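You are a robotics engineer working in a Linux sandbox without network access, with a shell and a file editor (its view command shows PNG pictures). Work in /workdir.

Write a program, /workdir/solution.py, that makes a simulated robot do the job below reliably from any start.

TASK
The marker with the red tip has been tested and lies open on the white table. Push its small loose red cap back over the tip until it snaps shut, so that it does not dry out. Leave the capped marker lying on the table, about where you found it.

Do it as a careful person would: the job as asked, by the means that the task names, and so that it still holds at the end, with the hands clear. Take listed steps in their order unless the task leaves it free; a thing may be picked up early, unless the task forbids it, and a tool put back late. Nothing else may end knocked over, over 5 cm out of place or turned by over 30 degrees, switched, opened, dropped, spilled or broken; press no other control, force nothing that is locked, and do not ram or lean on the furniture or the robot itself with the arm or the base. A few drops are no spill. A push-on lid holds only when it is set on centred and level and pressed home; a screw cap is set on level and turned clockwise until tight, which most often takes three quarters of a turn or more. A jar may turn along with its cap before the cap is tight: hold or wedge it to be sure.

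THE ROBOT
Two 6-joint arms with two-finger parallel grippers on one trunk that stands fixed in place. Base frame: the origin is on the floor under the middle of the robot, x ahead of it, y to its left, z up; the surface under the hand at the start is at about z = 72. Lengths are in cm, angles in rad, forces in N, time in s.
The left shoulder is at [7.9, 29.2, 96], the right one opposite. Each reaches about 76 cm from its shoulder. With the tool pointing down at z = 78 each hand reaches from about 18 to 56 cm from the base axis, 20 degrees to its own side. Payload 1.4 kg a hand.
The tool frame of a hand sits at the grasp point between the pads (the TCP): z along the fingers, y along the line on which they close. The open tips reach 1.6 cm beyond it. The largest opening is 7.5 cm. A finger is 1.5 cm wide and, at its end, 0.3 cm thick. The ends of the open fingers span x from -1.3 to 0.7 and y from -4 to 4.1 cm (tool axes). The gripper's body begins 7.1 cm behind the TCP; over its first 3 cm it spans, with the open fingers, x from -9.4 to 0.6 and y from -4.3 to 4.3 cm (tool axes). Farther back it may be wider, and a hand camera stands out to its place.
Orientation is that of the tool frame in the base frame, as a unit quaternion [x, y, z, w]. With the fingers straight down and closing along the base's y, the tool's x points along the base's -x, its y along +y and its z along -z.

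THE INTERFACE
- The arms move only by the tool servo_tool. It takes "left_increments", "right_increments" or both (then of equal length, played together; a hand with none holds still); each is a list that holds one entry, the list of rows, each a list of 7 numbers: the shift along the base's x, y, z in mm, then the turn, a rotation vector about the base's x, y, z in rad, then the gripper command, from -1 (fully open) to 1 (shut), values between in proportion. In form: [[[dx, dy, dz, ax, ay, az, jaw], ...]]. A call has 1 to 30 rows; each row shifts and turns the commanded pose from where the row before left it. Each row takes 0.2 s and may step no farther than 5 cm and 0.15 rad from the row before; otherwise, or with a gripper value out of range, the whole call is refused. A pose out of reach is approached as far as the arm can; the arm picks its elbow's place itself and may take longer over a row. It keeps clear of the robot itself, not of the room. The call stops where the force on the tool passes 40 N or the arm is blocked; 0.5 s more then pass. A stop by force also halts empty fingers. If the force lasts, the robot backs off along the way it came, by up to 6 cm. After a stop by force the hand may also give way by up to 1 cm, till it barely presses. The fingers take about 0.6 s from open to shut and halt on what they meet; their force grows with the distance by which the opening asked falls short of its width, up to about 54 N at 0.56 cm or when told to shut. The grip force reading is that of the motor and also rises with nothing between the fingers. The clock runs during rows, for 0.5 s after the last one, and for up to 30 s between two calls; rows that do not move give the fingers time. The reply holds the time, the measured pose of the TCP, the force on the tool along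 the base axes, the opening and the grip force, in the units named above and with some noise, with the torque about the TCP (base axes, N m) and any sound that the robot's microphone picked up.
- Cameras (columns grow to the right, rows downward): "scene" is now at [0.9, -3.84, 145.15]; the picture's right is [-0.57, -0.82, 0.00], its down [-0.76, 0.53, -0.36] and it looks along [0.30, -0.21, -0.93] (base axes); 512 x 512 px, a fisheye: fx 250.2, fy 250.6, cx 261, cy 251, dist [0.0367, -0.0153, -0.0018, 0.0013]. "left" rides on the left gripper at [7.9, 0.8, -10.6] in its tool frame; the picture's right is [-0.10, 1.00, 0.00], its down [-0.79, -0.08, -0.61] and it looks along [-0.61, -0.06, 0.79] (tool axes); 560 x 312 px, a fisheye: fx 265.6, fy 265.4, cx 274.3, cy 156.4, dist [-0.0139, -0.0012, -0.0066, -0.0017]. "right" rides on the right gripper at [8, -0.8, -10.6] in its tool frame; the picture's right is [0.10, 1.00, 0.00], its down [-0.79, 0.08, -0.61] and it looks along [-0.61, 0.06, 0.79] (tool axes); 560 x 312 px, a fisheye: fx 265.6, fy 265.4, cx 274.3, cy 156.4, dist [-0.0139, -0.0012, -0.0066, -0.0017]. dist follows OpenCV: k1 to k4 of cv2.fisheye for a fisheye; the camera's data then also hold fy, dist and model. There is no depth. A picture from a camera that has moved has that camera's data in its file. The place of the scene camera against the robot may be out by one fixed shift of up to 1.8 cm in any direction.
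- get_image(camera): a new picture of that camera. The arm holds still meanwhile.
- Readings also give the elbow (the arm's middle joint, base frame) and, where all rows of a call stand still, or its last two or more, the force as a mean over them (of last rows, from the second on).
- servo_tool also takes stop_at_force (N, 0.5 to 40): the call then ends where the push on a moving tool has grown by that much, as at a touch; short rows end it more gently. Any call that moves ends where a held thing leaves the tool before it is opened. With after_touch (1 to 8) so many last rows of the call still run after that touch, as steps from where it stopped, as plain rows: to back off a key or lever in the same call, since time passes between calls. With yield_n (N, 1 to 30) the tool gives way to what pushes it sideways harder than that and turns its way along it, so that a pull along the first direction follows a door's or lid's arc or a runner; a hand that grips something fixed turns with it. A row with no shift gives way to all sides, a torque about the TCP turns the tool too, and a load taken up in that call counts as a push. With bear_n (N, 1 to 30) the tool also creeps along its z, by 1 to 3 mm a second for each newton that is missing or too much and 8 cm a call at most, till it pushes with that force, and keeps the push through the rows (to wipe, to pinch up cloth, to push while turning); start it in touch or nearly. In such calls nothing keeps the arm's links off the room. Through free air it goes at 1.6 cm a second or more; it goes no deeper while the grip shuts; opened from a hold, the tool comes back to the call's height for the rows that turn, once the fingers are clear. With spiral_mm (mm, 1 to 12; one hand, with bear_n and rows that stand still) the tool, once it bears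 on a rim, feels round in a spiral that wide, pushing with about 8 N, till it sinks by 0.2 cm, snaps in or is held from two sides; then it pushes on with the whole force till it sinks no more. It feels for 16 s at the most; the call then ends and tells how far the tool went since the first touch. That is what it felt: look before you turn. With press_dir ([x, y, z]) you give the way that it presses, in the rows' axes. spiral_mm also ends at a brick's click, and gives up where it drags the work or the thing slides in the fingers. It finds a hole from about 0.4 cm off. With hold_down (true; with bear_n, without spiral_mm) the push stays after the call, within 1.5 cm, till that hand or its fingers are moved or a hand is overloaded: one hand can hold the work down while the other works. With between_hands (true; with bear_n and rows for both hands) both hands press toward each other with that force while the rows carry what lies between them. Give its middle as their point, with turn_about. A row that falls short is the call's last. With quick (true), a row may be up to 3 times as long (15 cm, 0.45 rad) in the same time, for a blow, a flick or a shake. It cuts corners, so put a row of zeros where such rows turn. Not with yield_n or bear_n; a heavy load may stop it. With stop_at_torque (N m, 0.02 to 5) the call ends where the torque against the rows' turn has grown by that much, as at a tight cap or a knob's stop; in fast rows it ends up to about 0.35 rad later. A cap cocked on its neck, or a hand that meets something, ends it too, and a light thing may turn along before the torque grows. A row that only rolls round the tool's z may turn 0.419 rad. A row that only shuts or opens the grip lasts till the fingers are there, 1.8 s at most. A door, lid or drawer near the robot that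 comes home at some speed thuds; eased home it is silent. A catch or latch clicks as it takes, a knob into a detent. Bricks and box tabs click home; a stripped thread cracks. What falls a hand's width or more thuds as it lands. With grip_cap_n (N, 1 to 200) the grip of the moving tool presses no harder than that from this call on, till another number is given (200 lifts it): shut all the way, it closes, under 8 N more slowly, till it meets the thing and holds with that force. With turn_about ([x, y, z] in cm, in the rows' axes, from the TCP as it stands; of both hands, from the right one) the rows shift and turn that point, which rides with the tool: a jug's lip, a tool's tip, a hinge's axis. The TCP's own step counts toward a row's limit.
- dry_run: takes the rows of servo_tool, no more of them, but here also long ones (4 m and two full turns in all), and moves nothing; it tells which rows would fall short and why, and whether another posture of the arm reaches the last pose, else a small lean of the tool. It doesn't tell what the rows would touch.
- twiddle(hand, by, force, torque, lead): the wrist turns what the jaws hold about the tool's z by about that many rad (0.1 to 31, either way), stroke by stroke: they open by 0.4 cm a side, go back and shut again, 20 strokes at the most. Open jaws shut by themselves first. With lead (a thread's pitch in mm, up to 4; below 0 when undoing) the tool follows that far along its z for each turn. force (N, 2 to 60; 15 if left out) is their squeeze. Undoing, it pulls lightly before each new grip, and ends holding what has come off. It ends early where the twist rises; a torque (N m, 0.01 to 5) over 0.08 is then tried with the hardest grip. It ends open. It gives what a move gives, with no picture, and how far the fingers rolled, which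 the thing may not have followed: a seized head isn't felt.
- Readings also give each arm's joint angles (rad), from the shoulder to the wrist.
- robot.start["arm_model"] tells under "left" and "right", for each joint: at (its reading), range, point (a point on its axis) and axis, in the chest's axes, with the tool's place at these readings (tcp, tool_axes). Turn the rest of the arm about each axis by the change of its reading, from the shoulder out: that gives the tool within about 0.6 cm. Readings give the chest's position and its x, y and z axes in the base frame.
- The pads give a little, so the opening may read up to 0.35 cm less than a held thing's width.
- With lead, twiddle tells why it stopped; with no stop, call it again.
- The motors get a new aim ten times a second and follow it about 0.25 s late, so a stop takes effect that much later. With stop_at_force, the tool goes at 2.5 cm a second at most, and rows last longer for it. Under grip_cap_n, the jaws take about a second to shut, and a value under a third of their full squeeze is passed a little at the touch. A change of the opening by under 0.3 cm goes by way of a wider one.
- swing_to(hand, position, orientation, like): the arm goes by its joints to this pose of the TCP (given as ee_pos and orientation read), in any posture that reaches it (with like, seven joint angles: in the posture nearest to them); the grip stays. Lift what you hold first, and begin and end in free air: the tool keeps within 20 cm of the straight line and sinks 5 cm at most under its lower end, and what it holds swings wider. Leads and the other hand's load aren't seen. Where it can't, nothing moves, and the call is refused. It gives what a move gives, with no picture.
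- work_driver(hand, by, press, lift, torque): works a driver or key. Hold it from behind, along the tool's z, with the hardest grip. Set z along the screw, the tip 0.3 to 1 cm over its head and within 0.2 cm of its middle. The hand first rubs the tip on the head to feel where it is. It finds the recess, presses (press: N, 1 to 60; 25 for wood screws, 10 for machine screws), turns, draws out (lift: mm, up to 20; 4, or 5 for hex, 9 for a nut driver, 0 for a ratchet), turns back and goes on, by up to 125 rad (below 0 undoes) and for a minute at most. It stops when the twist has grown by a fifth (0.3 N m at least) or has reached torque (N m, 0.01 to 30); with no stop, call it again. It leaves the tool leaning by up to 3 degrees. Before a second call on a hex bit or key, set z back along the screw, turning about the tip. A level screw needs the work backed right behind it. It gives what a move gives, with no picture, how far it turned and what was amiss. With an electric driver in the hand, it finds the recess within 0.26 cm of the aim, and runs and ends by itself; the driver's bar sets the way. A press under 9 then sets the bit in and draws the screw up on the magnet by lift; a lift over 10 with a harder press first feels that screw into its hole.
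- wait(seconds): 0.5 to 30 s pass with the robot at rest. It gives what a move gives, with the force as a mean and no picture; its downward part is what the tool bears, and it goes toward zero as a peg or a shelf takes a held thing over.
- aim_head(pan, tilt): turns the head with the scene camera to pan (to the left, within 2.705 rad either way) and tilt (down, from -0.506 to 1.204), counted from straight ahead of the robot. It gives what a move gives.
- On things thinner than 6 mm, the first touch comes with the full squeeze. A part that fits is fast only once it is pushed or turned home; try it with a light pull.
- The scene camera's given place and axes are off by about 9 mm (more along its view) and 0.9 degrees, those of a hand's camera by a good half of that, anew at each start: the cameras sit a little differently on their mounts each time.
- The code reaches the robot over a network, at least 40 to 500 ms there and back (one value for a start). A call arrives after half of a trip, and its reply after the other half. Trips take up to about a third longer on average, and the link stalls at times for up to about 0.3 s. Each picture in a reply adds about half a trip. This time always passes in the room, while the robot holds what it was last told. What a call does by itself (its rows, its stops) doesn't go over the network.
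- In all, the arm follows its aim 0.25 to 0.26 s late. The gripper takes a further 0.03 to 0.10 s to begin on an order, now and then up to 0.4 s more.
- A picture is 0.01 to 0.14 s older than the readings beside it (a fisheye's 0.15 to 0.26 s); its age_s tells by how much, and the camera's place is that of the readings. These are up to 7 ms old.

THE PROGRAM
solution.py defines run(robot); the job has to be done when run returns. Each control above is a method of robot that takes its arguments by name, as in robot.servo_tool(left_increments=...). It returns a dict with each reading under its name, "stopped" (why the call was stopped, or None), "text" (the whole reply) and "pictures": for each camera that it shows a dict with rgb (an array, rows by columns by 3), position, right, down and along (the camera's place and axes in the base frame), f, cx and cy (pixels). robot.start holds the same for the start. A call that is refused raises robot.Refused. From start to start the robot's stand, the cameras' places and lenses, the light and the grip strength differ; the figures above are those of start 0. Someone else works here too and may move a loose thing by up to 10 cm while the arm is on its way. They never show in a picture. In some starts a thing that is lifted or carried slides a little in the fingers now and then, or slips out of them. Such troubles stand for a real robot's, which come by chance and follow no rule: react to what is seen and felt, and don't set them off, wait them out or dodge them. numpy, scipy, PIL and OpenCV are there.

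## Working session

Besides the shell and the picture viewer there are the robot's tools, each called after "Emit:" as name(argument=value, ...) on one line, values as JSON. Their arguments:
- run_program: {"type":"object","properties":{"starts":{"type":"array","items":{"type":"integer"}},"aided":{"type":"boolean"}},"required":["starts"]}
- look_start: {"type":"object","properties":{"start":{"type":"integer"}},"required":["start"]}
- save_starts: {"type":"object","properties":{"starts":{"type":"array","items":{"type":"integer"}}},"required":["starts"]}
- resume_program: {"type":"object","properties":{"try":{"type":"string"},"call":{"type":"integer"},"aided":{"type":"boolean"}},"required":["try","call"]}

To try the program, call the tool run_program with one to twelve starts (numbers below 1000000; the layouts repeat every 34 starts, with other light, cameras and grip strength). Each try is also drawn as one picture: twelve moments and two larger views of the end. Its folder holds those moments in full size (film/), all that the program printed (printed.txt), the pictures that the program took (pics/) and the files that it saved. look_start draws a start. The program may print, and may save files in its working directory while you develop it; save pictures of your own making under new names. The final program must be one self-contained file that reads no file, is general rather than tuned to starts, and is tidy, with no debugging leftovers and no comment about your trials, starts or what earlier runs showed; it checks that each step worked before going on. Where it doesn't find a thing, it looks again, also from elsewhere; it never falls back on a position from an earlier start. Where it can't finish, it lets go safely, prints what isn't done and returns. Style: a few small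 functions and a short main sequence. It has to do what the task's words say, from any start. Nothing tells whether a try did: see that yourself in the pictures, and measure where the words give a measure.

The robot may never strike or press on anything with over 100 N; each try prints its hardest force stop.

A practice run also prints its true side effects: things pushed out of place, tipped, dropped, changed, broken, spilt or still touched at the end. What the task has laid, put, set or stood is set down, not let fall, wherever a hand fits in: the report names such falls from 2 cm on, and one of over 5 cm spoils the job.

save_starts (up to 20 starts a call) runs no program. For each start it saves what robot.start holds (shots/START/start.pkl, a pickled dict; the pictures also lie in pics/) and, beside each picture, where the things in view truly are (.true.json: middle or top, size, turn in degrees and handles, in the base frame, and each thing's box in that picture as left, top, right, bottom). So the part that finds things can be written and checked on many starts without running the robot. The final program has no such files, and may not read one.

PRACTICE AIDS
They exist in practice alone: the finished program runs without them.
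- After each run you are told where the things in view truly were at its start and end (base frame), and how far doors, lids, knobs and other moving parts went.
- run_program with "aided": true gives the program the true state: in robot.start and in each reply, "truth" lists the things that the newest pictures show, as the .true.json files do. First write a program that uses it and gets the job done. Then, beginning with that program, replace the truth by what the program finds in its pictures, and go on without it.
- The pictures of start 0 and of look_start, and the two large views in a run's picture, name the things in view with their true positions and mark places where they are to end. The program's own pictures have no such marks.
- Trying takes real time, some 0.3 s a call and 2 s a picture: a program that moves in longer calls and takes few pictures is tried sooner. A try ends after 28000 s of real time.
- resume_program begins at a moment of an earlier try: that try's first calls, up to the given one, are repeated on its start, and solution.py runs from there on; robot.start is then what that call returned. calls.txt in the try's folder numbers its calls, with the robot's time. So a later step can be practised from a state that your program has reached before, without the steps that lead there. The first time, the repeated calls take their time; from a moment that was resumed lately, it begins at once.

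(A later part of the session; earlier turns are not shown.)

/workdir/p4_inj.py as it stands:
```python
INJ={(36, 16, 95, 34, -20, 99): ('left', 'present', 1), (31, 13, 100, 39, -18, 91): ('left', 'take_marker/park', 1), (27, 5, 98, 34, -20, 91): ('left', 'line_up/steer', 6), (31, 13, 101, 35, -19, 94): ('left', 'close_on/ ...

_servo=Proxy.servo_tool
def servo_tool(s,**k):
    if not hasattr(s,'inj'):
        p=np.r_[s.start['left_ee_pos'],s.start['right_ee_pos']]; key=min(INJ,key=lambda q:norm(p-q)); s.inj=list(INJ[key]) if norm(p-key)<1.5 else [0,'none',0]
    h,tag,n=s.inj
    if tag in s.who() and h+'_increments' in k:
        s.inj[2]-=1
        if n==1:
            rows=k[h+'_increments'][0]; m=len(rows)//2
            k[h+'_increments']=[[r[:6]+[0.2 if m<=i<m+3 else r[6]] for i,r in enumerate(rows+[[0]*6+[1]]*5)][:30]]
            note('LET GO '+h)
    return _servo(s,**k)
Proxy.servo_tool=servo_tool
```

```bash
cd /workdir && cat build.sh && cat p1_vision.py
```

```text
#!/bin/bash
cd /workdir
if [ "$1" = dev ]; then cat p1_vision.py p2_motion.py p3_dev.py $2 > solution.py; else cat p1_vision.py p2_motion.py | grep -v '^ *note(\|# dev$' > solution.py; fi
python -c "import ast;ast.parse(open('solution.py').read())"
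"""Cap the red marker: the right hand holds the marker, the left hand pushes the cap on.

Lengths are in cm. A pose is a pair (position, rotation matrix) in the base frame.
"""
import re
from collections import namedtuple

import cv2
import numpy as np
from scipy.ndimage import map_coordinates
from scipy.optimize import least_squares
from scipy.spatial.transform import Rotation

AHEAD, LEFT, UP = np.eye(3)
TABLE = 72.0
SHOULDER = {"left": np.array([7.9, 29.2, 96.0]), "right": np.array([7.9, -29.2, 96.0])}
FINGERTIPS = np.array([[0.6, -3.9, 1.6], [0.6, 3.9, 1.6]])  # of the open hand, in its tool frame
FINGER_OUTLINES = (  # in pixels from each tip, in the left camera; the right one sees them mirrored
    [(-18.2, 25), (-2.2, 0.7), (0, 0), (2.8, 1), (6.8, 14), (7.4, 25)],
    [(-3.2, 25), (-4.2, 14), (-3.3, 1.5), (0, 0), (2, 1), (21, 25)],
)

BARREL_RADIUS, NIB_TO_TAIL, NIB_TO_SHOULDER = 0.8, 12.9, 2.45
CAP_RADIUS, CAP_TOP_RADIUS, CAP_HALF = 0.835, 0.765, 1.67
EDGE_LOSS = 0.6  # pixels that a red patch loses to its bright surroundings

WIDE, NARROW = 7.5, 4.2  # openings of the fingers
HIGH, LOW = 7.0, 3.0  # how far short of a grasp the hand stops to look
GRIP_BEHIND_NIB = 4.0
LOOKOUTS = {
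    "left": [(38, 3), (30, 3), (40, 11), (38, -6), (28, -8), (22, 8), (40, 18)],
    "right": [(31, -12), (38, -12), (24, -12), (31, -21), (31, -3), (38, -21), (22, -21)],
}

# The nib is raised to MEETING and points along LINE; ACROSS is level and NORMAL points upward.
MEETING = np.array([38.0, -4.0, TABLE + 8.3])
FRAME = Rotation.from_euler("ZY", [105, -25], degrees=True).as_matrix()
LINE, ACROSS, NORMAL = FRAME.T
NEAR, FAR = 1.8, 5.0  # gaps between cap and nib at which the cameras look

Blob = namedtuple("Blob", "ray outline span")  # unit rays; span is the widest angle across it
Thing = namedtuple("Thing", "place axis")  # marker: nib, tail to nib; cap: middle, top to mouth


class Trouble(Exception):
    """A step did not work out."""


def norm(vector):
    return np.linalg.norm(vector)


def unit(vectors):
    return vectors / np.linalg.norm(vectors, axis=-1, keepdims=True)


def turn(axis, degrees):
    return Rotation.from_rotvec(axis * degrees, degrees=True).as_matrix()


# ---------------------------------------------------------------- seeing

class View:
    """One picture of a hand camera, placed in the base frame."""

    def __init__(self, picture, origin, axes):
        self.origin, self.axes, self.focal = origin, axes, picture["f"]
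        matrix = [[picture["f"], 0, picture["cx"]], [0, picture["fy"], picture["cy"]], [0, 0, 1]]
        self.lens = np.array(matrix, float), np.array(picture["dist"], float)
        image = picture["rgb"].astype(np.float32)
        least = image.min(axis=2)
        white = np.median(image[least >= np.percentile(least, 70)], axis=0)
        r, self.grey, b = cv2.split(cv2.GaussianBlur(image / white, (0, 0), 0.8))
        self.red = r - (self.grey + b) / 2
        self.redness = (r - self.grey - abs(self.grey - b)) / (r + 0.15)

    def rays(self, pixels):
        flat = cv2.fisheye.undistortPoints(np.array(pixels, float).reshape(-1, 1, 2), *self.lens)
        return unit(np.c_[flat[:, 0], np.ones(len(flat))]) @ self.axes

    def pixels(self, points):
        local = (points - self.origin) @ self.axes.T
        flat = (local[..., :2] / np.maximum(local[..., 2:], 0.1)).reshape(-1, 1, 2)
        return cv2.fisheye.distortPoints(flat, *self.lens).reshape(*points.shape[:-1], 2)

    def sample(self, layer, points):
        column, row = np.moveaxis(self.pixels(points), -1, 0)
        return map_coordinates(layer, [row, column], order=1)

    def on_plane(self, ray, point, normal=UP):
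        return self.origin + ray * ((point - self.origin) @ normal) / (ray @ normal)

    def blobs(self):
        """The strongly red patches, each outlined where its red has fallen to a half."""
        count, labels, stats, _ = cv2.connectedComponentsWithStats(np.uint8(self.redness > 0.2))
        for label in range(1, count):
            x, y, width, height, area = stats[label]
            if area < 4:
                continue
            x0, y0 = max(x - 4, 0), max(y - 4, 0)
            box = np.s_[y0:y + height + 4, x0:x + width + 4]
            red = self.red[box] * cv2.dilate(np.uint8(labels[box] == label), np.ones((3, 3)))
            inside = red - 0.5 * cv2.dilate(red, np.ones((5, 5)))
            fine = cv2.resize(inside, None, fx=4, fy=4, interpolation=cv2.INTER_LINEAR) > 0
            contours, _ = cv2.findContours(np.uint8(fine), cv2.RETR_EXTERNAL, cv2.CHAIN_APPROX_NONE)
            edge = max(contours, key=len)[:, 0]
            edge = edge[np.linspace(0, len(edge) - 1, 80).astype(int)]
            outline = self.rays((edge + 0.5) / 4 - 0.5 + [x0, y0])
            yield Blob(unit(outline.mean(axis=0)), outline, np.arccos(min((outline @ outline.T).min(), 1)))


def find_fingertips(pictures, hand, expected):
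    """The pixels of the two open fingertips: what stays dark in all the pictures."""
    brightest = np.max([picture["rgb"].max(axis=2) for picture in pictures], axis=0)
    outlines = FINGER_OUTLINES if hand == "left" else np.multiply(FINGER_OUTLINES[::-1], [-1, 1])
    tips = []
    for outline, near in zip(outlines, expected.round().astype(int)):
        wedge = np.full((4 * 32, 4 * 48), 255, np.uint8)
        cv2.fillPoly(wedge, [np.int32(np.round(4 * np.add(outline, [24, 8])))], 0)
        window = brightest[near[1] - 38:near[1] + 54, near[0] - 54:near[0] + 54]
        window = cv2.resize(window, None, fx=4, fy=4, interpolation=cv2.INTER_CUBIC)
        match = cv2.matchTemplate(window, cv2.GaussianBlur(wedge, (0, 0), 3), cv2.TM_CCOEFF_NORMED)
        _, score, _, corner = cv2.minMaxLoc(match)
        tips.append((near - 30 + np.divide(corner, 4) - 0.375, score))
    return np.array([tip for tip, _ in tips]), min(score for _, score in tips)


def fit_cap(view, blob, guess, frame, shift_sd, turn_sd):
    """Fit the cap's silhouette to a blob, parts of which may be hidden.

    The guess is trusted to shift_sd (cm) and turn_sd (degrees) along the axes of frame.
    Returns the cap and the misfit of each outline point in pixels (positive: outside).
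    """
    angles = np.linspace(0, np.pi, 31)[:, None]
    lengthwise, crosswise = np.cos(angles), np.sin(angles)
    spread = np.r_[shift_sd, turn_sd]

    def cap(change):
        change = change * spread
        return Thing(guess.place + frame @ change[:3], turn(frame @ change[3:], 1) @ guess.axis)

    def misfit(change):
        middle, axis = cap(change)
        sight = middle - view.origin
        offset = blob.outline * (blob.outline @ sight)[:, None] - sight
        cos = blob.outline @ axis
        sin = np.sqrt(1.000001 - cos ** 2)
        along = offset @ axis / sin
        across = abs((offset * np.cross(blob.outline, axis)).sum(axis=1)) / sin
        end, rim = CAP_HALF * sin * lengthwise, np.hypot(cos * lengthwise, crosswise)
        extent = np.maximum(CAP_RADIUS * rim + end, CAP_TOP_RADIUS * rim - end)
        beyond = (along * lengthwise + across * crosswise - extent).max(axis=0)
        return beyond * view.focal / norm(sight) + EDGE_LOSS

    def residuals(change):
        pixels = misfit(change)
        return np.r_[1.5 * pixels / (1 + pixels ** 2) ** np.where(pixels < 0, 0.5, 0.25), change]

    best = least_squares(residuals, np.zeros(6), max_nfev=40).x
    return cap(best), misfit(best)


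def within_reach(place):
    return 12 < place[0] < 62 and -32 < place[1] < 30


def find_cap(view):
    """The loose cap on the table, or None. It tapers, which tells its mouth from its top."""
    postures = [(-UP, CAP_HALF, 0), (UP, CAP_HALF, 0.05)]  # axis, height of the middle, handicap
    postures += [(turn(UP, degrees) @ AHEAD, CAP_RADIUS, 0.06) for degrees in range(0, 360, 45)]
    found, least = None, 0.5
    for blob in view.blobs():
        for axis, height, handicap in postures:
            place = view.on_plane(blob.ray, (TABLE + height) * UP)
            if within_reach(place) and 1.4 < blob.span * norm(place - view.origin) < 4.6:
                cap, misfit = fit_cap(view, blob, Thing(place, axis), np.eye(3), (3, 3, 0.5), (3, 3, 40))
                error = abs(misfit).mean() + 0.05 * abs(cap.place[2] - place[2]) + handicap
                if error < least:
                    found, least = cap, error
    return found


def trace_barrel(view, front, length):
    """The way from tail to front in which a barrel with a red tail shows best, and how well."""
    axes = np.array([turn(UP, degrees) @ AHEAD for degrees in range(360)])[:, None]
    middles = front - axes * np.linspace(3, length - 1, 19)[:, None]
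    sides = unit(np.cross(axes, middles - view.origin))
    shade = [np.log(view.sample(view.grey, middles + sides * offset) + 0.05)
             for offset in (-1.05, -0.55, 0.55, 1.05)]
    edges = np.clip(shade[1] - shade[0], -0.1, 0.25) + np.clip(shade[2] - shade[3], -0.1, 0.25)
    ends = front - axes * np.linspace(length - 1, length + 1.5, 26)[:, None]
    tail = np.mean([view.sample(view.redness, ends + sides[:, -1:] * offset)
                    for offset in (-0.4, -0.2, 0, 0.2, 0.4)], axis=0).max(axis=1)
    score = edges.mean(axis=1) * np.clip(tail / 0.06, 0, 1)
    return axes[score.argmax(), 0], score.max()


def find_marker(view, capped):
    """The marker on the table, open or capped, or None."""
    least, most, behind_nib = (2.4, 4.6, NIB_TO_SHOULDER - CAP_HALF) if capped else (0.25, 1.0, 0)
    found, best = None, 0.035
    for blob in view.blobs():
        front = view.on_plane(blob.ray, (TABLE + BARREL_RADIUS) * UP)
        if within_reach(front) and least < blob.span * norm(front - view.origin) < most:
            axis, score = trace_barrel(view, front, NIB_TO_TAIL - behind_nib)
            score *= view.sample(view.redness, front[None])[0]  # a sliver of the tail is paler
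            if score > best:
                found, best = Thing(front + behind_nib * axis, axis), score
    return found
```

```bash
cd /workdir && cat p2_motion.py && cat p3_dev.py && cat mkinj.py
```

```text
def find_nib(view, near, within):
    """The ray to the nib-sized blob that passes nearest to a point, or None."""
    sight = near - view.origin
    rays = [blob.ray for blob in view.blobs() if 0.25 < blob.span * norm(sight) < 1.0]
    ray = max(rays, key=lambda ray: ray @ sight, default=None)
    return ray if ray is not None and norm(np.cross(ray, sight)) < within else None


def find_cap_blob(view, near, within):
    """The cap-sized blob that lies nearest to a point, or None."""
    sight = near - view.origin
    blobs = [blob for blob in view.blobs() if 1.3 < blob.span * norm(sight) < 5.0]
    blob = max(blobs, key=lambda blob: blob.ray @ sight, default=None)
    return blob if blob is not None and norm(np.cross(blob.ray, sight)) < within else None


def mouth(cap):
    return cap.place + CAP_HALF * cap.axis


# ---------------------------------------------------------------- the robot

class Bot:
    """The robot, its latest readings and what is known about the work."""

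    def __init__(self, robot):
        self.robot, self.readings = robot, robot.start
        self.opening = {"left": WIDE, "right": WIDE}
        self.held = {}  # hand: the thing in its tool frame
        self.found_at = {}  # hand: the pose in which it first took its thing
        self.mismatch = np.zeros(3)  # what the cameras add to the offset that the readings give
        self.snapped = False
        self.mount, self.mount_score, self.open_pictures = {}, {}, {}
        for hand in self.opening:
            picture, (place, rotation) = robot.start["pictures"][hand], self.pose(hand)
            axes = np.array([picture["right"], picture["down"], picture["along"]])
            self.mount[hand] = (picture["position"] - place) @ rotation, axes @ rotation
            self.mount_score[hand], self.open_pictures[hand] = 0.8, [picture]

    def pose(self, hand):
        rotation = Rotation.from_quat(self.readings[hand + "_orientation"]).as_matrix()
        return np.array(self.readings[hand + "_ee_pos"]), rotation

    def listen(self, reply):
        for sound in re.findall(r"\b(snap|pop)\b", " ".join(re.findall("heard:.*", reply["text"]))):
            self.snapped = sound == "snap"

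    def play(self, hand, steps, **options):
        """Run steps (a shift in cm and a rotation vector each) and check what the hands hold."""
        jaw = 1 - 2 * self.opening[hand] / WIDE
        rows = [[*(10 * step[:3]).tolist(), *step[3:].tolist(), jaw] for step in steps]
        for first in range(0, len(rows), 30):
            self.readings = self.robot.servo_tool(**{hand + "_increments": [rows[first:first + 30]]}, **options)
            self.listen(self.readings)
            for holder in list(self.held):
                if self.readings[holder + "_grip_width"] < 1.0:
                    del self.held[holder]
                    raise Trouble(f"the {holder} hand has lost its hold")
            if self.readings["stopped"]:
                raise Trouble(f"the {hand} hand was stopped: {self.readings['stopped']}")

    def shift(self, hand, shift, spin=np.zeros(3), pace=2.0, **options):
        count = int(max(norm(shift) / pace, norm(spin) / 0.12)) + 1
        self.play(hand, [np.r_[shift, spin] / count] * count + [np.zeros(6)], **options)

    def move(self, hand, place, rotation, pace=2.0, corrections=0):
        """Go to a pose; each correction takes up what the soft joints have left over."""
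        for attempt in range(1 + corrections):
            now, turned = self.pose(hand)
            if attempt and norm(place - now) < 0.15:
                break
            self.shift(hand, place - now, Rotation.from_matrix(rotation @ turned.T).as_rotvec(), pace)
        if norm(place - self.pose(hand)[0]) > 3:
            raise Trouble(f"the {hand} hand cannot reach {place.round(1)}")

    def set_fingers(self, hand, opening):
        self.opening[hand] = opening
        self.play(hand, np.zeros((4, 6)))

    def touch_down(self, hand):
        self.play(hand, np.zeros((8, 6)), bear_n=2, press_dir=[0, 0, -1])

    def look(self, hand):
        reply = self.robot.get_image(camera=hand)
        self.listen(reply)
        picture = reply["pictures"][hand]
        if self.opening[hand] == WIDE and len(self.open_pictures[hand]) < 6:
            self.open_pictures[hand].append(picture)
            self.calibrate(hand)
        (place, rotation), (origin, axes) = self.pose(hand), self.mount[hand]
        return View(picture, place + rotation @ origin, axes @ rotation.T)

    def calibrate(self, hand):
        """Put the camera where the rays to the two fingertips say that it sits."""
        view = View(self.open_pictures[hand][0], *self.mount[hand])
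        tips, score = find_fingertips(self.open_pictures[hand], hand, view.pixels(FINGERTIPS))
        if score > self.mount_score[hand]:
            across = [np.eye(3) - np.outer(ray, ray) for ray in view.rays(tips)]
            origin = np.linalg.solve(sum(across), sum(a @ tip for a, tip in zip(across, FINGERTIPS)))
            self.mount[hand], self.mount_score[hand] = (origin, view.axes), score

    def hold(self, hand, thing):
        place, rotation = self.pose(hand)
        self.held[hand] = Thing((thing.place - place) @ rotation, thing.axis @ rotation)

    def in_hand(self, hand):
        (place, rotation), thing = self.pose(hand), self.held[hand]
        return Thing(place + rotation @ thing.place, rotation @ thing.axis)


# ---------------------------------------------------------------- picking up and putting down

def pointing_down(camera_side, lean=0.0):
    """Fingers down, then leaned by some degrees toward the side away from the camera."""
    x = unit(camera_side * [1, 1, 0])
    return np.column_stack([x, np.cross(-UP, x), -UP]) @ turn(LEFT, -lean)


def grasp_for_marker(marker):
    return marker.place - GRIP_BEHIND_NIB * marker.axis + 0.8 * UP, pointing_down(marker.axis)


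def plan_for_cap(cap):
    """The left hand's rotation for taking the cap, and for letting go of it again (or None).

    A cap that does not stand on its mouth is put right step by step: laid on its side,
    turned broadside to the arm, stood up.
    """
    inward = (SHOULDER["left"] - cap.place) * [1, 1, 0]
    stretch = max(norm(inward) - 45, 0)
    if cap.axis[2] < -0.7:
        return pointing_down(inward, np.clip(7.5 + 2.5 * stretch, 20, 40)), None
    if cap.axis[2] > 0.7:
        return pointing_down(turn(UP, 45) @ inward, 45), pointing_down(turn(UP, 80) @ inward, -32)
    heading = np.degrees(np.arctan2(np.cross(inward, cap.axis)[2], inward @ cap.axis))
    broadside = np.copysign(102, heading)
    if abs(heading - broadside) < 16 and stretch < 3:
        return pointing_down(cap.axis, -32), pointing_down(turn(UP, 0.45 * broadside) @ inward, 45)
    lean = turn(unit(np.cross(UP, inward)), min(2.5 * stretch, 20))
    rotation = lean @ pointing_down(cap.axis * np.sign(cap.axis @ inward))
    return rotation, turn(UP, broadside - heading) @ rotation


def grasp_for_cap(cap):
    rotation = plan_for_cap(cap)[0]
    if abs(cap.axis[2]) > 0.7:
        return cap.place + 1.1 * UP, rotation
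    return cap.place - 1.2 * rotation[:, 2] + 0.3 * UP, rotation


def search(bot, hand, find):
    """Look down on the table from one place after another."""
    bot.opening[hand] = WIDE
    for x, y in LOOKOUTS[hand]:
        bot.move(hand, np.array([x, y, TABLE + 16]), pointing_down(-AHEAD, -10), pace=3)
        thing = find(bot.look(hand))
        if thing:
            return thing
    raise Trouble(f"the {hand} camera does not find its thing")


def approach(bot, hand, find, grasp_for):
    """Come down over a thing, looking again on the way in case it has been moved."""
    thing, clearance = search(bot, hand, find), HIGH
    for _ in range(8):
        place, rotation = grasp_for(thing)
        bot.opening[hand] = WIDE if clearance == HIGH else NARROW
        bot.move(hand, place - clearance * rotation[:, 2], rotation, corrections=clearance == LOW)
        seen = find(bot.look(hand))
        stayed = seen and norm(seen.place - thing.place) < clearance / 3 and seen.axis @ thing.axis > 0.98
        if stayed and clearance == LOW:
            return seen
        if not stayed and clearance == LOW:
            bot.shift(hand, (LOW - HIGH) * rotation[:, 2])
        thing, clearance = seen or search(bot, hand, find), LOW if stayed else HIGH
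    raise Trouble(f"the {hand} hand does not get over its thing")


def close_on(bot, hand, thing):
    """Shut the fingers, make sure of the hold, and lift."""
    bot.set_fingers(hand, 0)
    if not 1.2 < bot.readings[hand + "_grip_width"] < 1.9:
        bot.set_fingers(hand, NARROW)
        raise Trouble(f"the {hand} hand has missed")
    grasp = bot.pose(hand)
    bot.hold(hand, thing)
    bot.held[hand].place[1] = bot.held[hand].axis[1] = 0  # the fingers have centred it
    bot.found_at[hand] = bot.found_at.get(hand, grasp) if hand == "right" else grasp
    bot.shift(hand, 3.5 * UP, pace=1)


def see_held_cap(bot, view):
    """Renew the cap's place in the left hand by its mouth end; the other may lie in shadow."""
    guess = bot.in_hand("left")
    blob = find_cap_blob(view, guess.place, 2.0)
    if blob:
        along = blob.outline @ guess.axis
        front = blob._replace(outline=blob.outline[along > np.percentile(along, 60)])
        guess = Thing(guess.place - 0.5 * unit(guess.axis - blob.ray * (blob.ray @ guess.axis)), guess.axis)
        frame = np.column_stack([blob.ray, *np.linalg.svd(blob.ray[None])[2][1:]])
        cap, misfit = fit_cap(view, front, guess, frame, (0.3, 2, 2), (0.2, 0.2, 0.2))
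        if np.median(abs(misfit)) < 1.0:
            bot.hold("left", cap)
            return cap
    raise Trouble("the cap is not seen in the left hand")


def see_held_marker(bot, view):
    """Renew the nib's place in the right hand."""
    guess, (place, rotation) = bot.in_hand("right"), bot.pose("right")
    ray = find_nib(view, guess.place, 1.5)
    if ray is None:
        raise Trouble("the nib is not seen in the right hand")
    bot.hold("right", Thing(view.on_plane(ray, place + 0.8 * rotation[:, 2], rotation[:, 2]), rotation[:, 0]))
    return bot.in_hand("right")


def take_cap(bot):
    """Take the cap by its top, standing it on its mouth first if need be."""
    park(bot, "right")
    for _ in range(6):
        cap = approach(bot, "left", find_cap, grasp_for_cap)
        note("cap", place=cap.place, axis=cap.axis)
        bot.move("left", *grasp_for_cap(cap), pace=0.7, corrections=2)
        if abs(cap.axis[2]) < 0.7:
            bot.touch_down("left")
        close_on(bot, "left", cap)
        release = plan_for_cap(cap)[1]
        if release is None:
            return
        outward = (cap.place - SHOULDER["left"]) * [1, 1, 0]
        x, y, _ = SHOULDER["left"] + unit(outward) * np.clip(norm(outward), 33, 43)
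        put_down(bot, "left", np.array([x, y, TABLE + 2.8]), release)
    raise Trouble("the cap does not stand up")


def take_marker(bot):
    park(bot, "left")
    marker = approach(bot, "right", lambda view: find_marker(view, bot.snapped), grasp_for_marker)
    place, rotation = grasp_for_marker(marker)
    bot.move("right", place + 0.4 * UP, rotation, pace=0.7, corrections=1)
    bot.touch_down("right")
    close_on(bot, "right", marker)


def park(bot, hand):
    """Bring a hand to its own side: low if it holds the cap, else high."""
    if hand in bot.held:
        bot.move(hand, np.array([33, 16, TABLE + 6]), pointing_down(-AHEAD, 20))
        return
    if bot.pose(hand)[0][2] < TABLE + 8:
        bot.shift(hand, 7 * UP)
    bot.move(hand, np.array([33, 16 if hand == "left" else -26, TABLE + 18]), pointing_down(-AHEAD))


def put_down(bot, hand, place, rotation):
    """Lower the held thing until it touches the table, let go and draw back."""
    bot.move(hand, place + 3 * UP, rotation, corrections=1)
    bot.move(hand, place + 0.5 * UP, rotation, pace=0.7, corrections=1)
    bot.touch_down(hand)
    del bot.held[hand]
    bot.set_fingers(hand, NARROW)
    bot.shift(hand, -8 * rotation[:, 2], pace=1)


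def put_back(bot, hand):
    if hand in bot.held:
        park(bot, "left" if hand == "right" else "right")
        put_down(bot, hand, *bot.found_at[hand])


# ---------------------------------------------------------------- capping

def present(bot):
    """Raise the nib to the meeting place and bring the cap before it, well apart."""
    see_held_marker(bot, bot.look("right"))
    see_held_cap(bot, bot.look("left"))
    nib, rotation = bot.held["right"], turn(ACROSS, -2) @ np.column_stack([LINE, -ACROSS, -NORMAL])
    bot.move("right", MEETING - rotation @ nib.place, rotation, corrections=1)
    cap = bot.held["left"]
    x = np.cross(LEFT, cap.axis)
    rotation = np.column_stack([ACROSS, -NORMAL, -LINE]) @ np.array([x, LEFT, cap.axis])
    bot.move("left", MEETING + FAR * LINE - rotation @ mouth(cap), rotation, corrections=1)


def offset(bot):
    """Where the cap's mouth is from the nib, as (gap, aside, height)."""
    return (mouth(bot.in_hand("left")) - bot.in_hand("right").place) @ FRAME + bot.mismatch


def sight_nib(bot):
    """Look at the nib from the left hand and tell by how much the offset is out."""
    view = bot.look("left")
    sight = mouth(see_held_cap(bot, view)) - FRAME @ offset(bot) - view.origin
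    ray = find_nib(view, view.origin + sight, 4.0)
    if ray is None:
        raise Trouble("the left camera does not see the nib")
    return (sight - ray * (ray @ sight)) @ FRAME


def sight_cap(bot, view):
    """Correct gap and aside by the right camera. Returns the cap, or None if it is not seen."""
    nib, height = bot.in_hand("right"), offset(bot)[2]
    blob = find_cap_blob(view, nib.place + 1.5 * nib.axis, 3.5)
    if blob is None:
        return None
    outline = blob.outline[np.linalg.norm(np.cross(blob.outline, nib.place - view.origin), axis=1) > 0.5]
    points = np.array([view.on_plane(ray, nib.place + height * NORMAL, NORMAL) for ray in outline])
    front = points[points @ LINE < (points @ LINE).min() + 0.5]
    guess = Thing(front.mean(axis=0) + CAP_HALF * nib.axis, -nib.axis)
    cap, misfit = fit_cap(view, blob._replace(outline=outline), guess, FRAME, (2, 2, 0.05), (1, 2, 10))
    if np.mean(abs(misfit) < 0.8) < 0.4:
        return None
    bot.mismatch[:2] += ((mouth(cap) - nib.place) @ FRAME - offset(bot))[:2]
    return cap


def shift_mouth(bot, shift, spin):
    pivot = mouth(bot.in_hand("left")) - bot.pose("left")[0]
    bot.shift("left", shift, spin, turn_about=pivot.tolist())


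def steer(bot, gap, stride):
    """Advance the cap until this gap is left, keeping it on the line by the readings."""
    for _ in range(2 + int((offset(bot)[0] - gap + 0.6) / stride)):
        error = offset(bot)
        note("steer", e=error)
        if error[0] < gap + stride / 2:
            return
        sideways = np.clip(0.7 * error[1:], -0.6 * stride, 0.6 * stride)
        bot.shift("left", -FRAME @ np.r_[stride, sideways])
    raise Trouble("the cap catches on the tip")


def meet(bot):
    """Feel the way toward the nib until both cameras have had their say on the offset."""
    bot.mismatch = np.zeros(3)
    bot.mismatch += sight_nib(bot)
    for gap in (3.8, 2.8, 1.8, 0.8):
        steer(bot, gap, 0.5)
        if sight_cap(bot, bot.look("right")):
            return
    raise Trouble("the right camera does not see the cap")


def line_up(bot):
    """Turn the cap onto the marker's line and bring its mouth a little before the nib.

    The left camera tells the height, and from two distances the pitch; the right one the rest.
    """
    spin = np.zeros(3)
    for attempt in range(6):
        shift_mouth(bot, FRAME @ ([FAR + 1.5, 0, 0] - offset(bot)), spin)
        steer(bot, FAR, 0.5)
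        bot.mismatch[2] += sight_nib(bot)[2]
        far = offset(bot)[0]
        steer(bot, NEAR + 0.7, 0.5)
        drift = sight_nib(bot)[2] / (far - offset(bot)[0])
        bot.mismatch[2] += drift * far
        steer(bot, NEAR, 0.25)
        view = bot.look("right")
        see_held_marker(bot, view)
        cap = sight_cap(bot, view)
        if cap is None:
            raise Trouble("the right camera does not see the cap")
        pitch, yaw = drift - bot.in_hand("left").axis @ NORMAL, -cap.axis @ ACROSS
        note("line", offset=offset(bot), mis=bot.mismatch, yaw=np.degrees(yaw), pitch=np.degrees(pitch), drift=np.degrees(drift))
        if norm(offset(bot) - [NEAR, 0, 0]) < 0.5 and max(abs(yaw), abs(pitch)) < 0.025 + 0.005 * attempt:
            return
        spin = pitch * ACROSS - yaw * NORMAL
    raise Trouble("cap and marker do not come into line")


def slide_on(bot):
    """Slide the cap over the nib, up to the marker's shoulder."""
    for gap in (0.8, 0.1, -0.7, -1.4, -2.1):
        steer(bot, gap, 0.25)
        before = offset(bot)  # dev
        sight_cap(bot, bot.look("right"))
        note("slide", seen=norm(offset(bot) - before) > 0, offset=offset(bot), change=offset(bot) - before)


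def press_home(bot):
    """Push until the cap snaps, rocking it if need be, and ease off again."""
    pushed = -offset(bot)[0] - NIB_TO_SHOULDER
    while not bot.snapped and pushed < 2.0:
        bot.shift("left", -0.3 * LINE, pace=0.15)
        pushed += 0.3
    note("pushed", over=pushed, snapped=bot.snapped, offset=offset(bot))
    lean = np.zeros(3)
    for step in range(1, 17):
        if bot.snapped:
            break
        goal = 0.01 * step * (turn(LINE, 60 * step) @ ACROSS)
        shift_mouth(bot, np.zeros(3), goal - lean)
        lean = goal
        note("rock", step=step, snapped=bot.snapped, offset=offset(bot))
    bot.shift("left", max(pushed, 0) * LINE, pace=0.3)
    if not bot.snapped:
        raise Trouble("the cap does not snap shut")


def put_cap_on(bot):
    present(bot)
    try:
        meet(bot)
        line_up(bot)
        slide_on(bot)
        press_home(bot)
    except Trouble:
        if not bot.snapped:
            bot.shift("left", 6 * LINE, pace=0.5)
        raise


def release_cap(bot):
    del bot.held["left"]
    bot.set_fingers("left", NARROW)
    bot.shift("left", 7 * LINE, pace=1)


def check_marker(bot):
    """Make sure that the marker lies where it was found, with its cap on."""
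    marker = find_marker(bot.look("right"), True) or search(bot, "right", lambda view: find_marker(view, True))
    (place, rotation), (home, heading) = grasp_for_marker(marker), bot.found_at["right"]
    note("check", off=place - home, turn=np.degrees(np.arccos(rotation[:, 0] @ heading[:, 0])))
    if norm(place - home) > 3 or rotation[:, 0] @ heading[:, 0] < 0.95:
        raise Trouble("the marker does not lie where it was found")


# ---------------------------------------------------------------- the job

def do_job(bot):
    """Do what is still left to do. Each try at capping begins with empty hands."""
    if not bot.snapped:
        put_back(bot, "right")
        put_back(bot, "left")
        take_cap(bot)
        take_marker(bot)
        put_cap_on(bot)
    if "left" in bot.held:
        release_cap(bot)
    if "right" not in bot.held:
        take_marker(bot)
    put_back(bot, "right")
    check_marker(bot)


def give_up(bot):
    """Lay down what the hands hold and tell what is not done."""
    for hand in ("right", "left"):
        try:
            put_back(bot, hand)
            park(bot, hand)
        except (Trouble, bot.robot.Refused) as trouble:
            print(f"The {hand} hand could not get clear: {trouble}.")
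    print("Not done:", "laying the capped marker back in its place." if bot.snapped else "capping the marker.")


def run(robot):
    bot = Bot(robot)
    for _ in range(6):
        try:
            do_job(bot)
            print("The marker is capped and lies where it was found.")
            return
        except (Trouble, robot.Refused) as trouble:
            print(f"Setback: {trouble}.")
    give_up(bot)


import pickle, sys, traceback
LOG=[]; NOTES=open('notes.txt','w')
def note(what,**k):
    print(len(LOG),what,' '.join(f'{a}={np.round(np.asarray(b,float),2)}' for a,b in k.items()),file=NOTES,flush=True)
class Proxy:
    def __init__(s,r): s.r=r; s.start=r.start; s.state=r.start; LOG.append(dict(r.start,tag='start')); s.Refused=r.Refused; s.T={}
    def who(s): return '/'.join(f.name for f in traceback.extract_stack()[:-2] if 'solution' in f.filename and f.name not in('run','_run','do_job','play','look','<module>'))
    def servo_tool(s,**k):
        r=s.state=s.r.servo_tool(**k); LOG.append(dict(r,call=k,tag=s.who()))
        ex=[l for l in r['text'].split('\n') if not l.startswith(('left_','right_','clock','chest','head','left joints','right joints'))]
        if ex or r['stopped']: note(f"{s.who()} {ex} {r['stopped']}")
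        return r
    def get_image(s,camera):
        r=s.r.get_image(camera=camera)
        for t in r.get('truth',[]):
            if t['centre'][1]<35 and t['centre'][0]<70 and t['name'] in('marker','marker cap'): s.T[t['name'][-1].replace('r','m').replace('p','c')]=t
        LOG.append(dict(r,state=s.state,cam=camera,tag=s.who(),T=dict(s.T)))
        note(f"  pic {camera} {s.who()} t={s.state['clock']} "+' '.join(f"{k}{t['centre']} {t['tilt']}" for k,t in s.T.items()))
        return r
_run=run
def run(robot):
    try: _run(Proxy(robot))
    finally: pickle.dump(LOG,open('log.pkl','wb'))
"""practice only: let go on purpose at a chosen call.  args: start:hand:tag:nth"""
import sys,pickle
D={}
for a in sys.argv[1:]:
    n,h,tag,k=a.split(':'); s=pickle.load(open(f'shots/{n}/start.pkl','rb')); D[tuple(round(v) for v in s['left_ee_pos']+s['right_ee_pos'])]=(h,tag,int(k))
open('p4_inj.py','w').write(f'INJ={D!r}\n'+'''
_servo=Proxy.servo_tool
def servo_tool(s,**k):
    if not hasattr(s,'inj'):
        p=np.r_[s.start['left_ee_pos'],s.start['right_ee_pos']]; key=min(INJ,key=lambda q:norm(p-q)); s.inj=list(INJ[key]) if norm(p-key)<1.5 else [0,'none',0]
    h,tag,n=s.inj
    if tag in s.who() and h+'_increments' in k:
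        s.inj[2]-=1
        if n==1:
            rows=k[h+'_increments'][0]; m=len(rows)//2
            k[h+'_increments']=[[r[:6]+[0.2 if m<=i<m+3 else r[6]] for i,r in enumerate(rows+[[0]*6+[1]]*5)][:30]]
            note('LET GO '+h)
    return _servo(s,**k)
Proxy.servo_tool=servo_tool
''')
```

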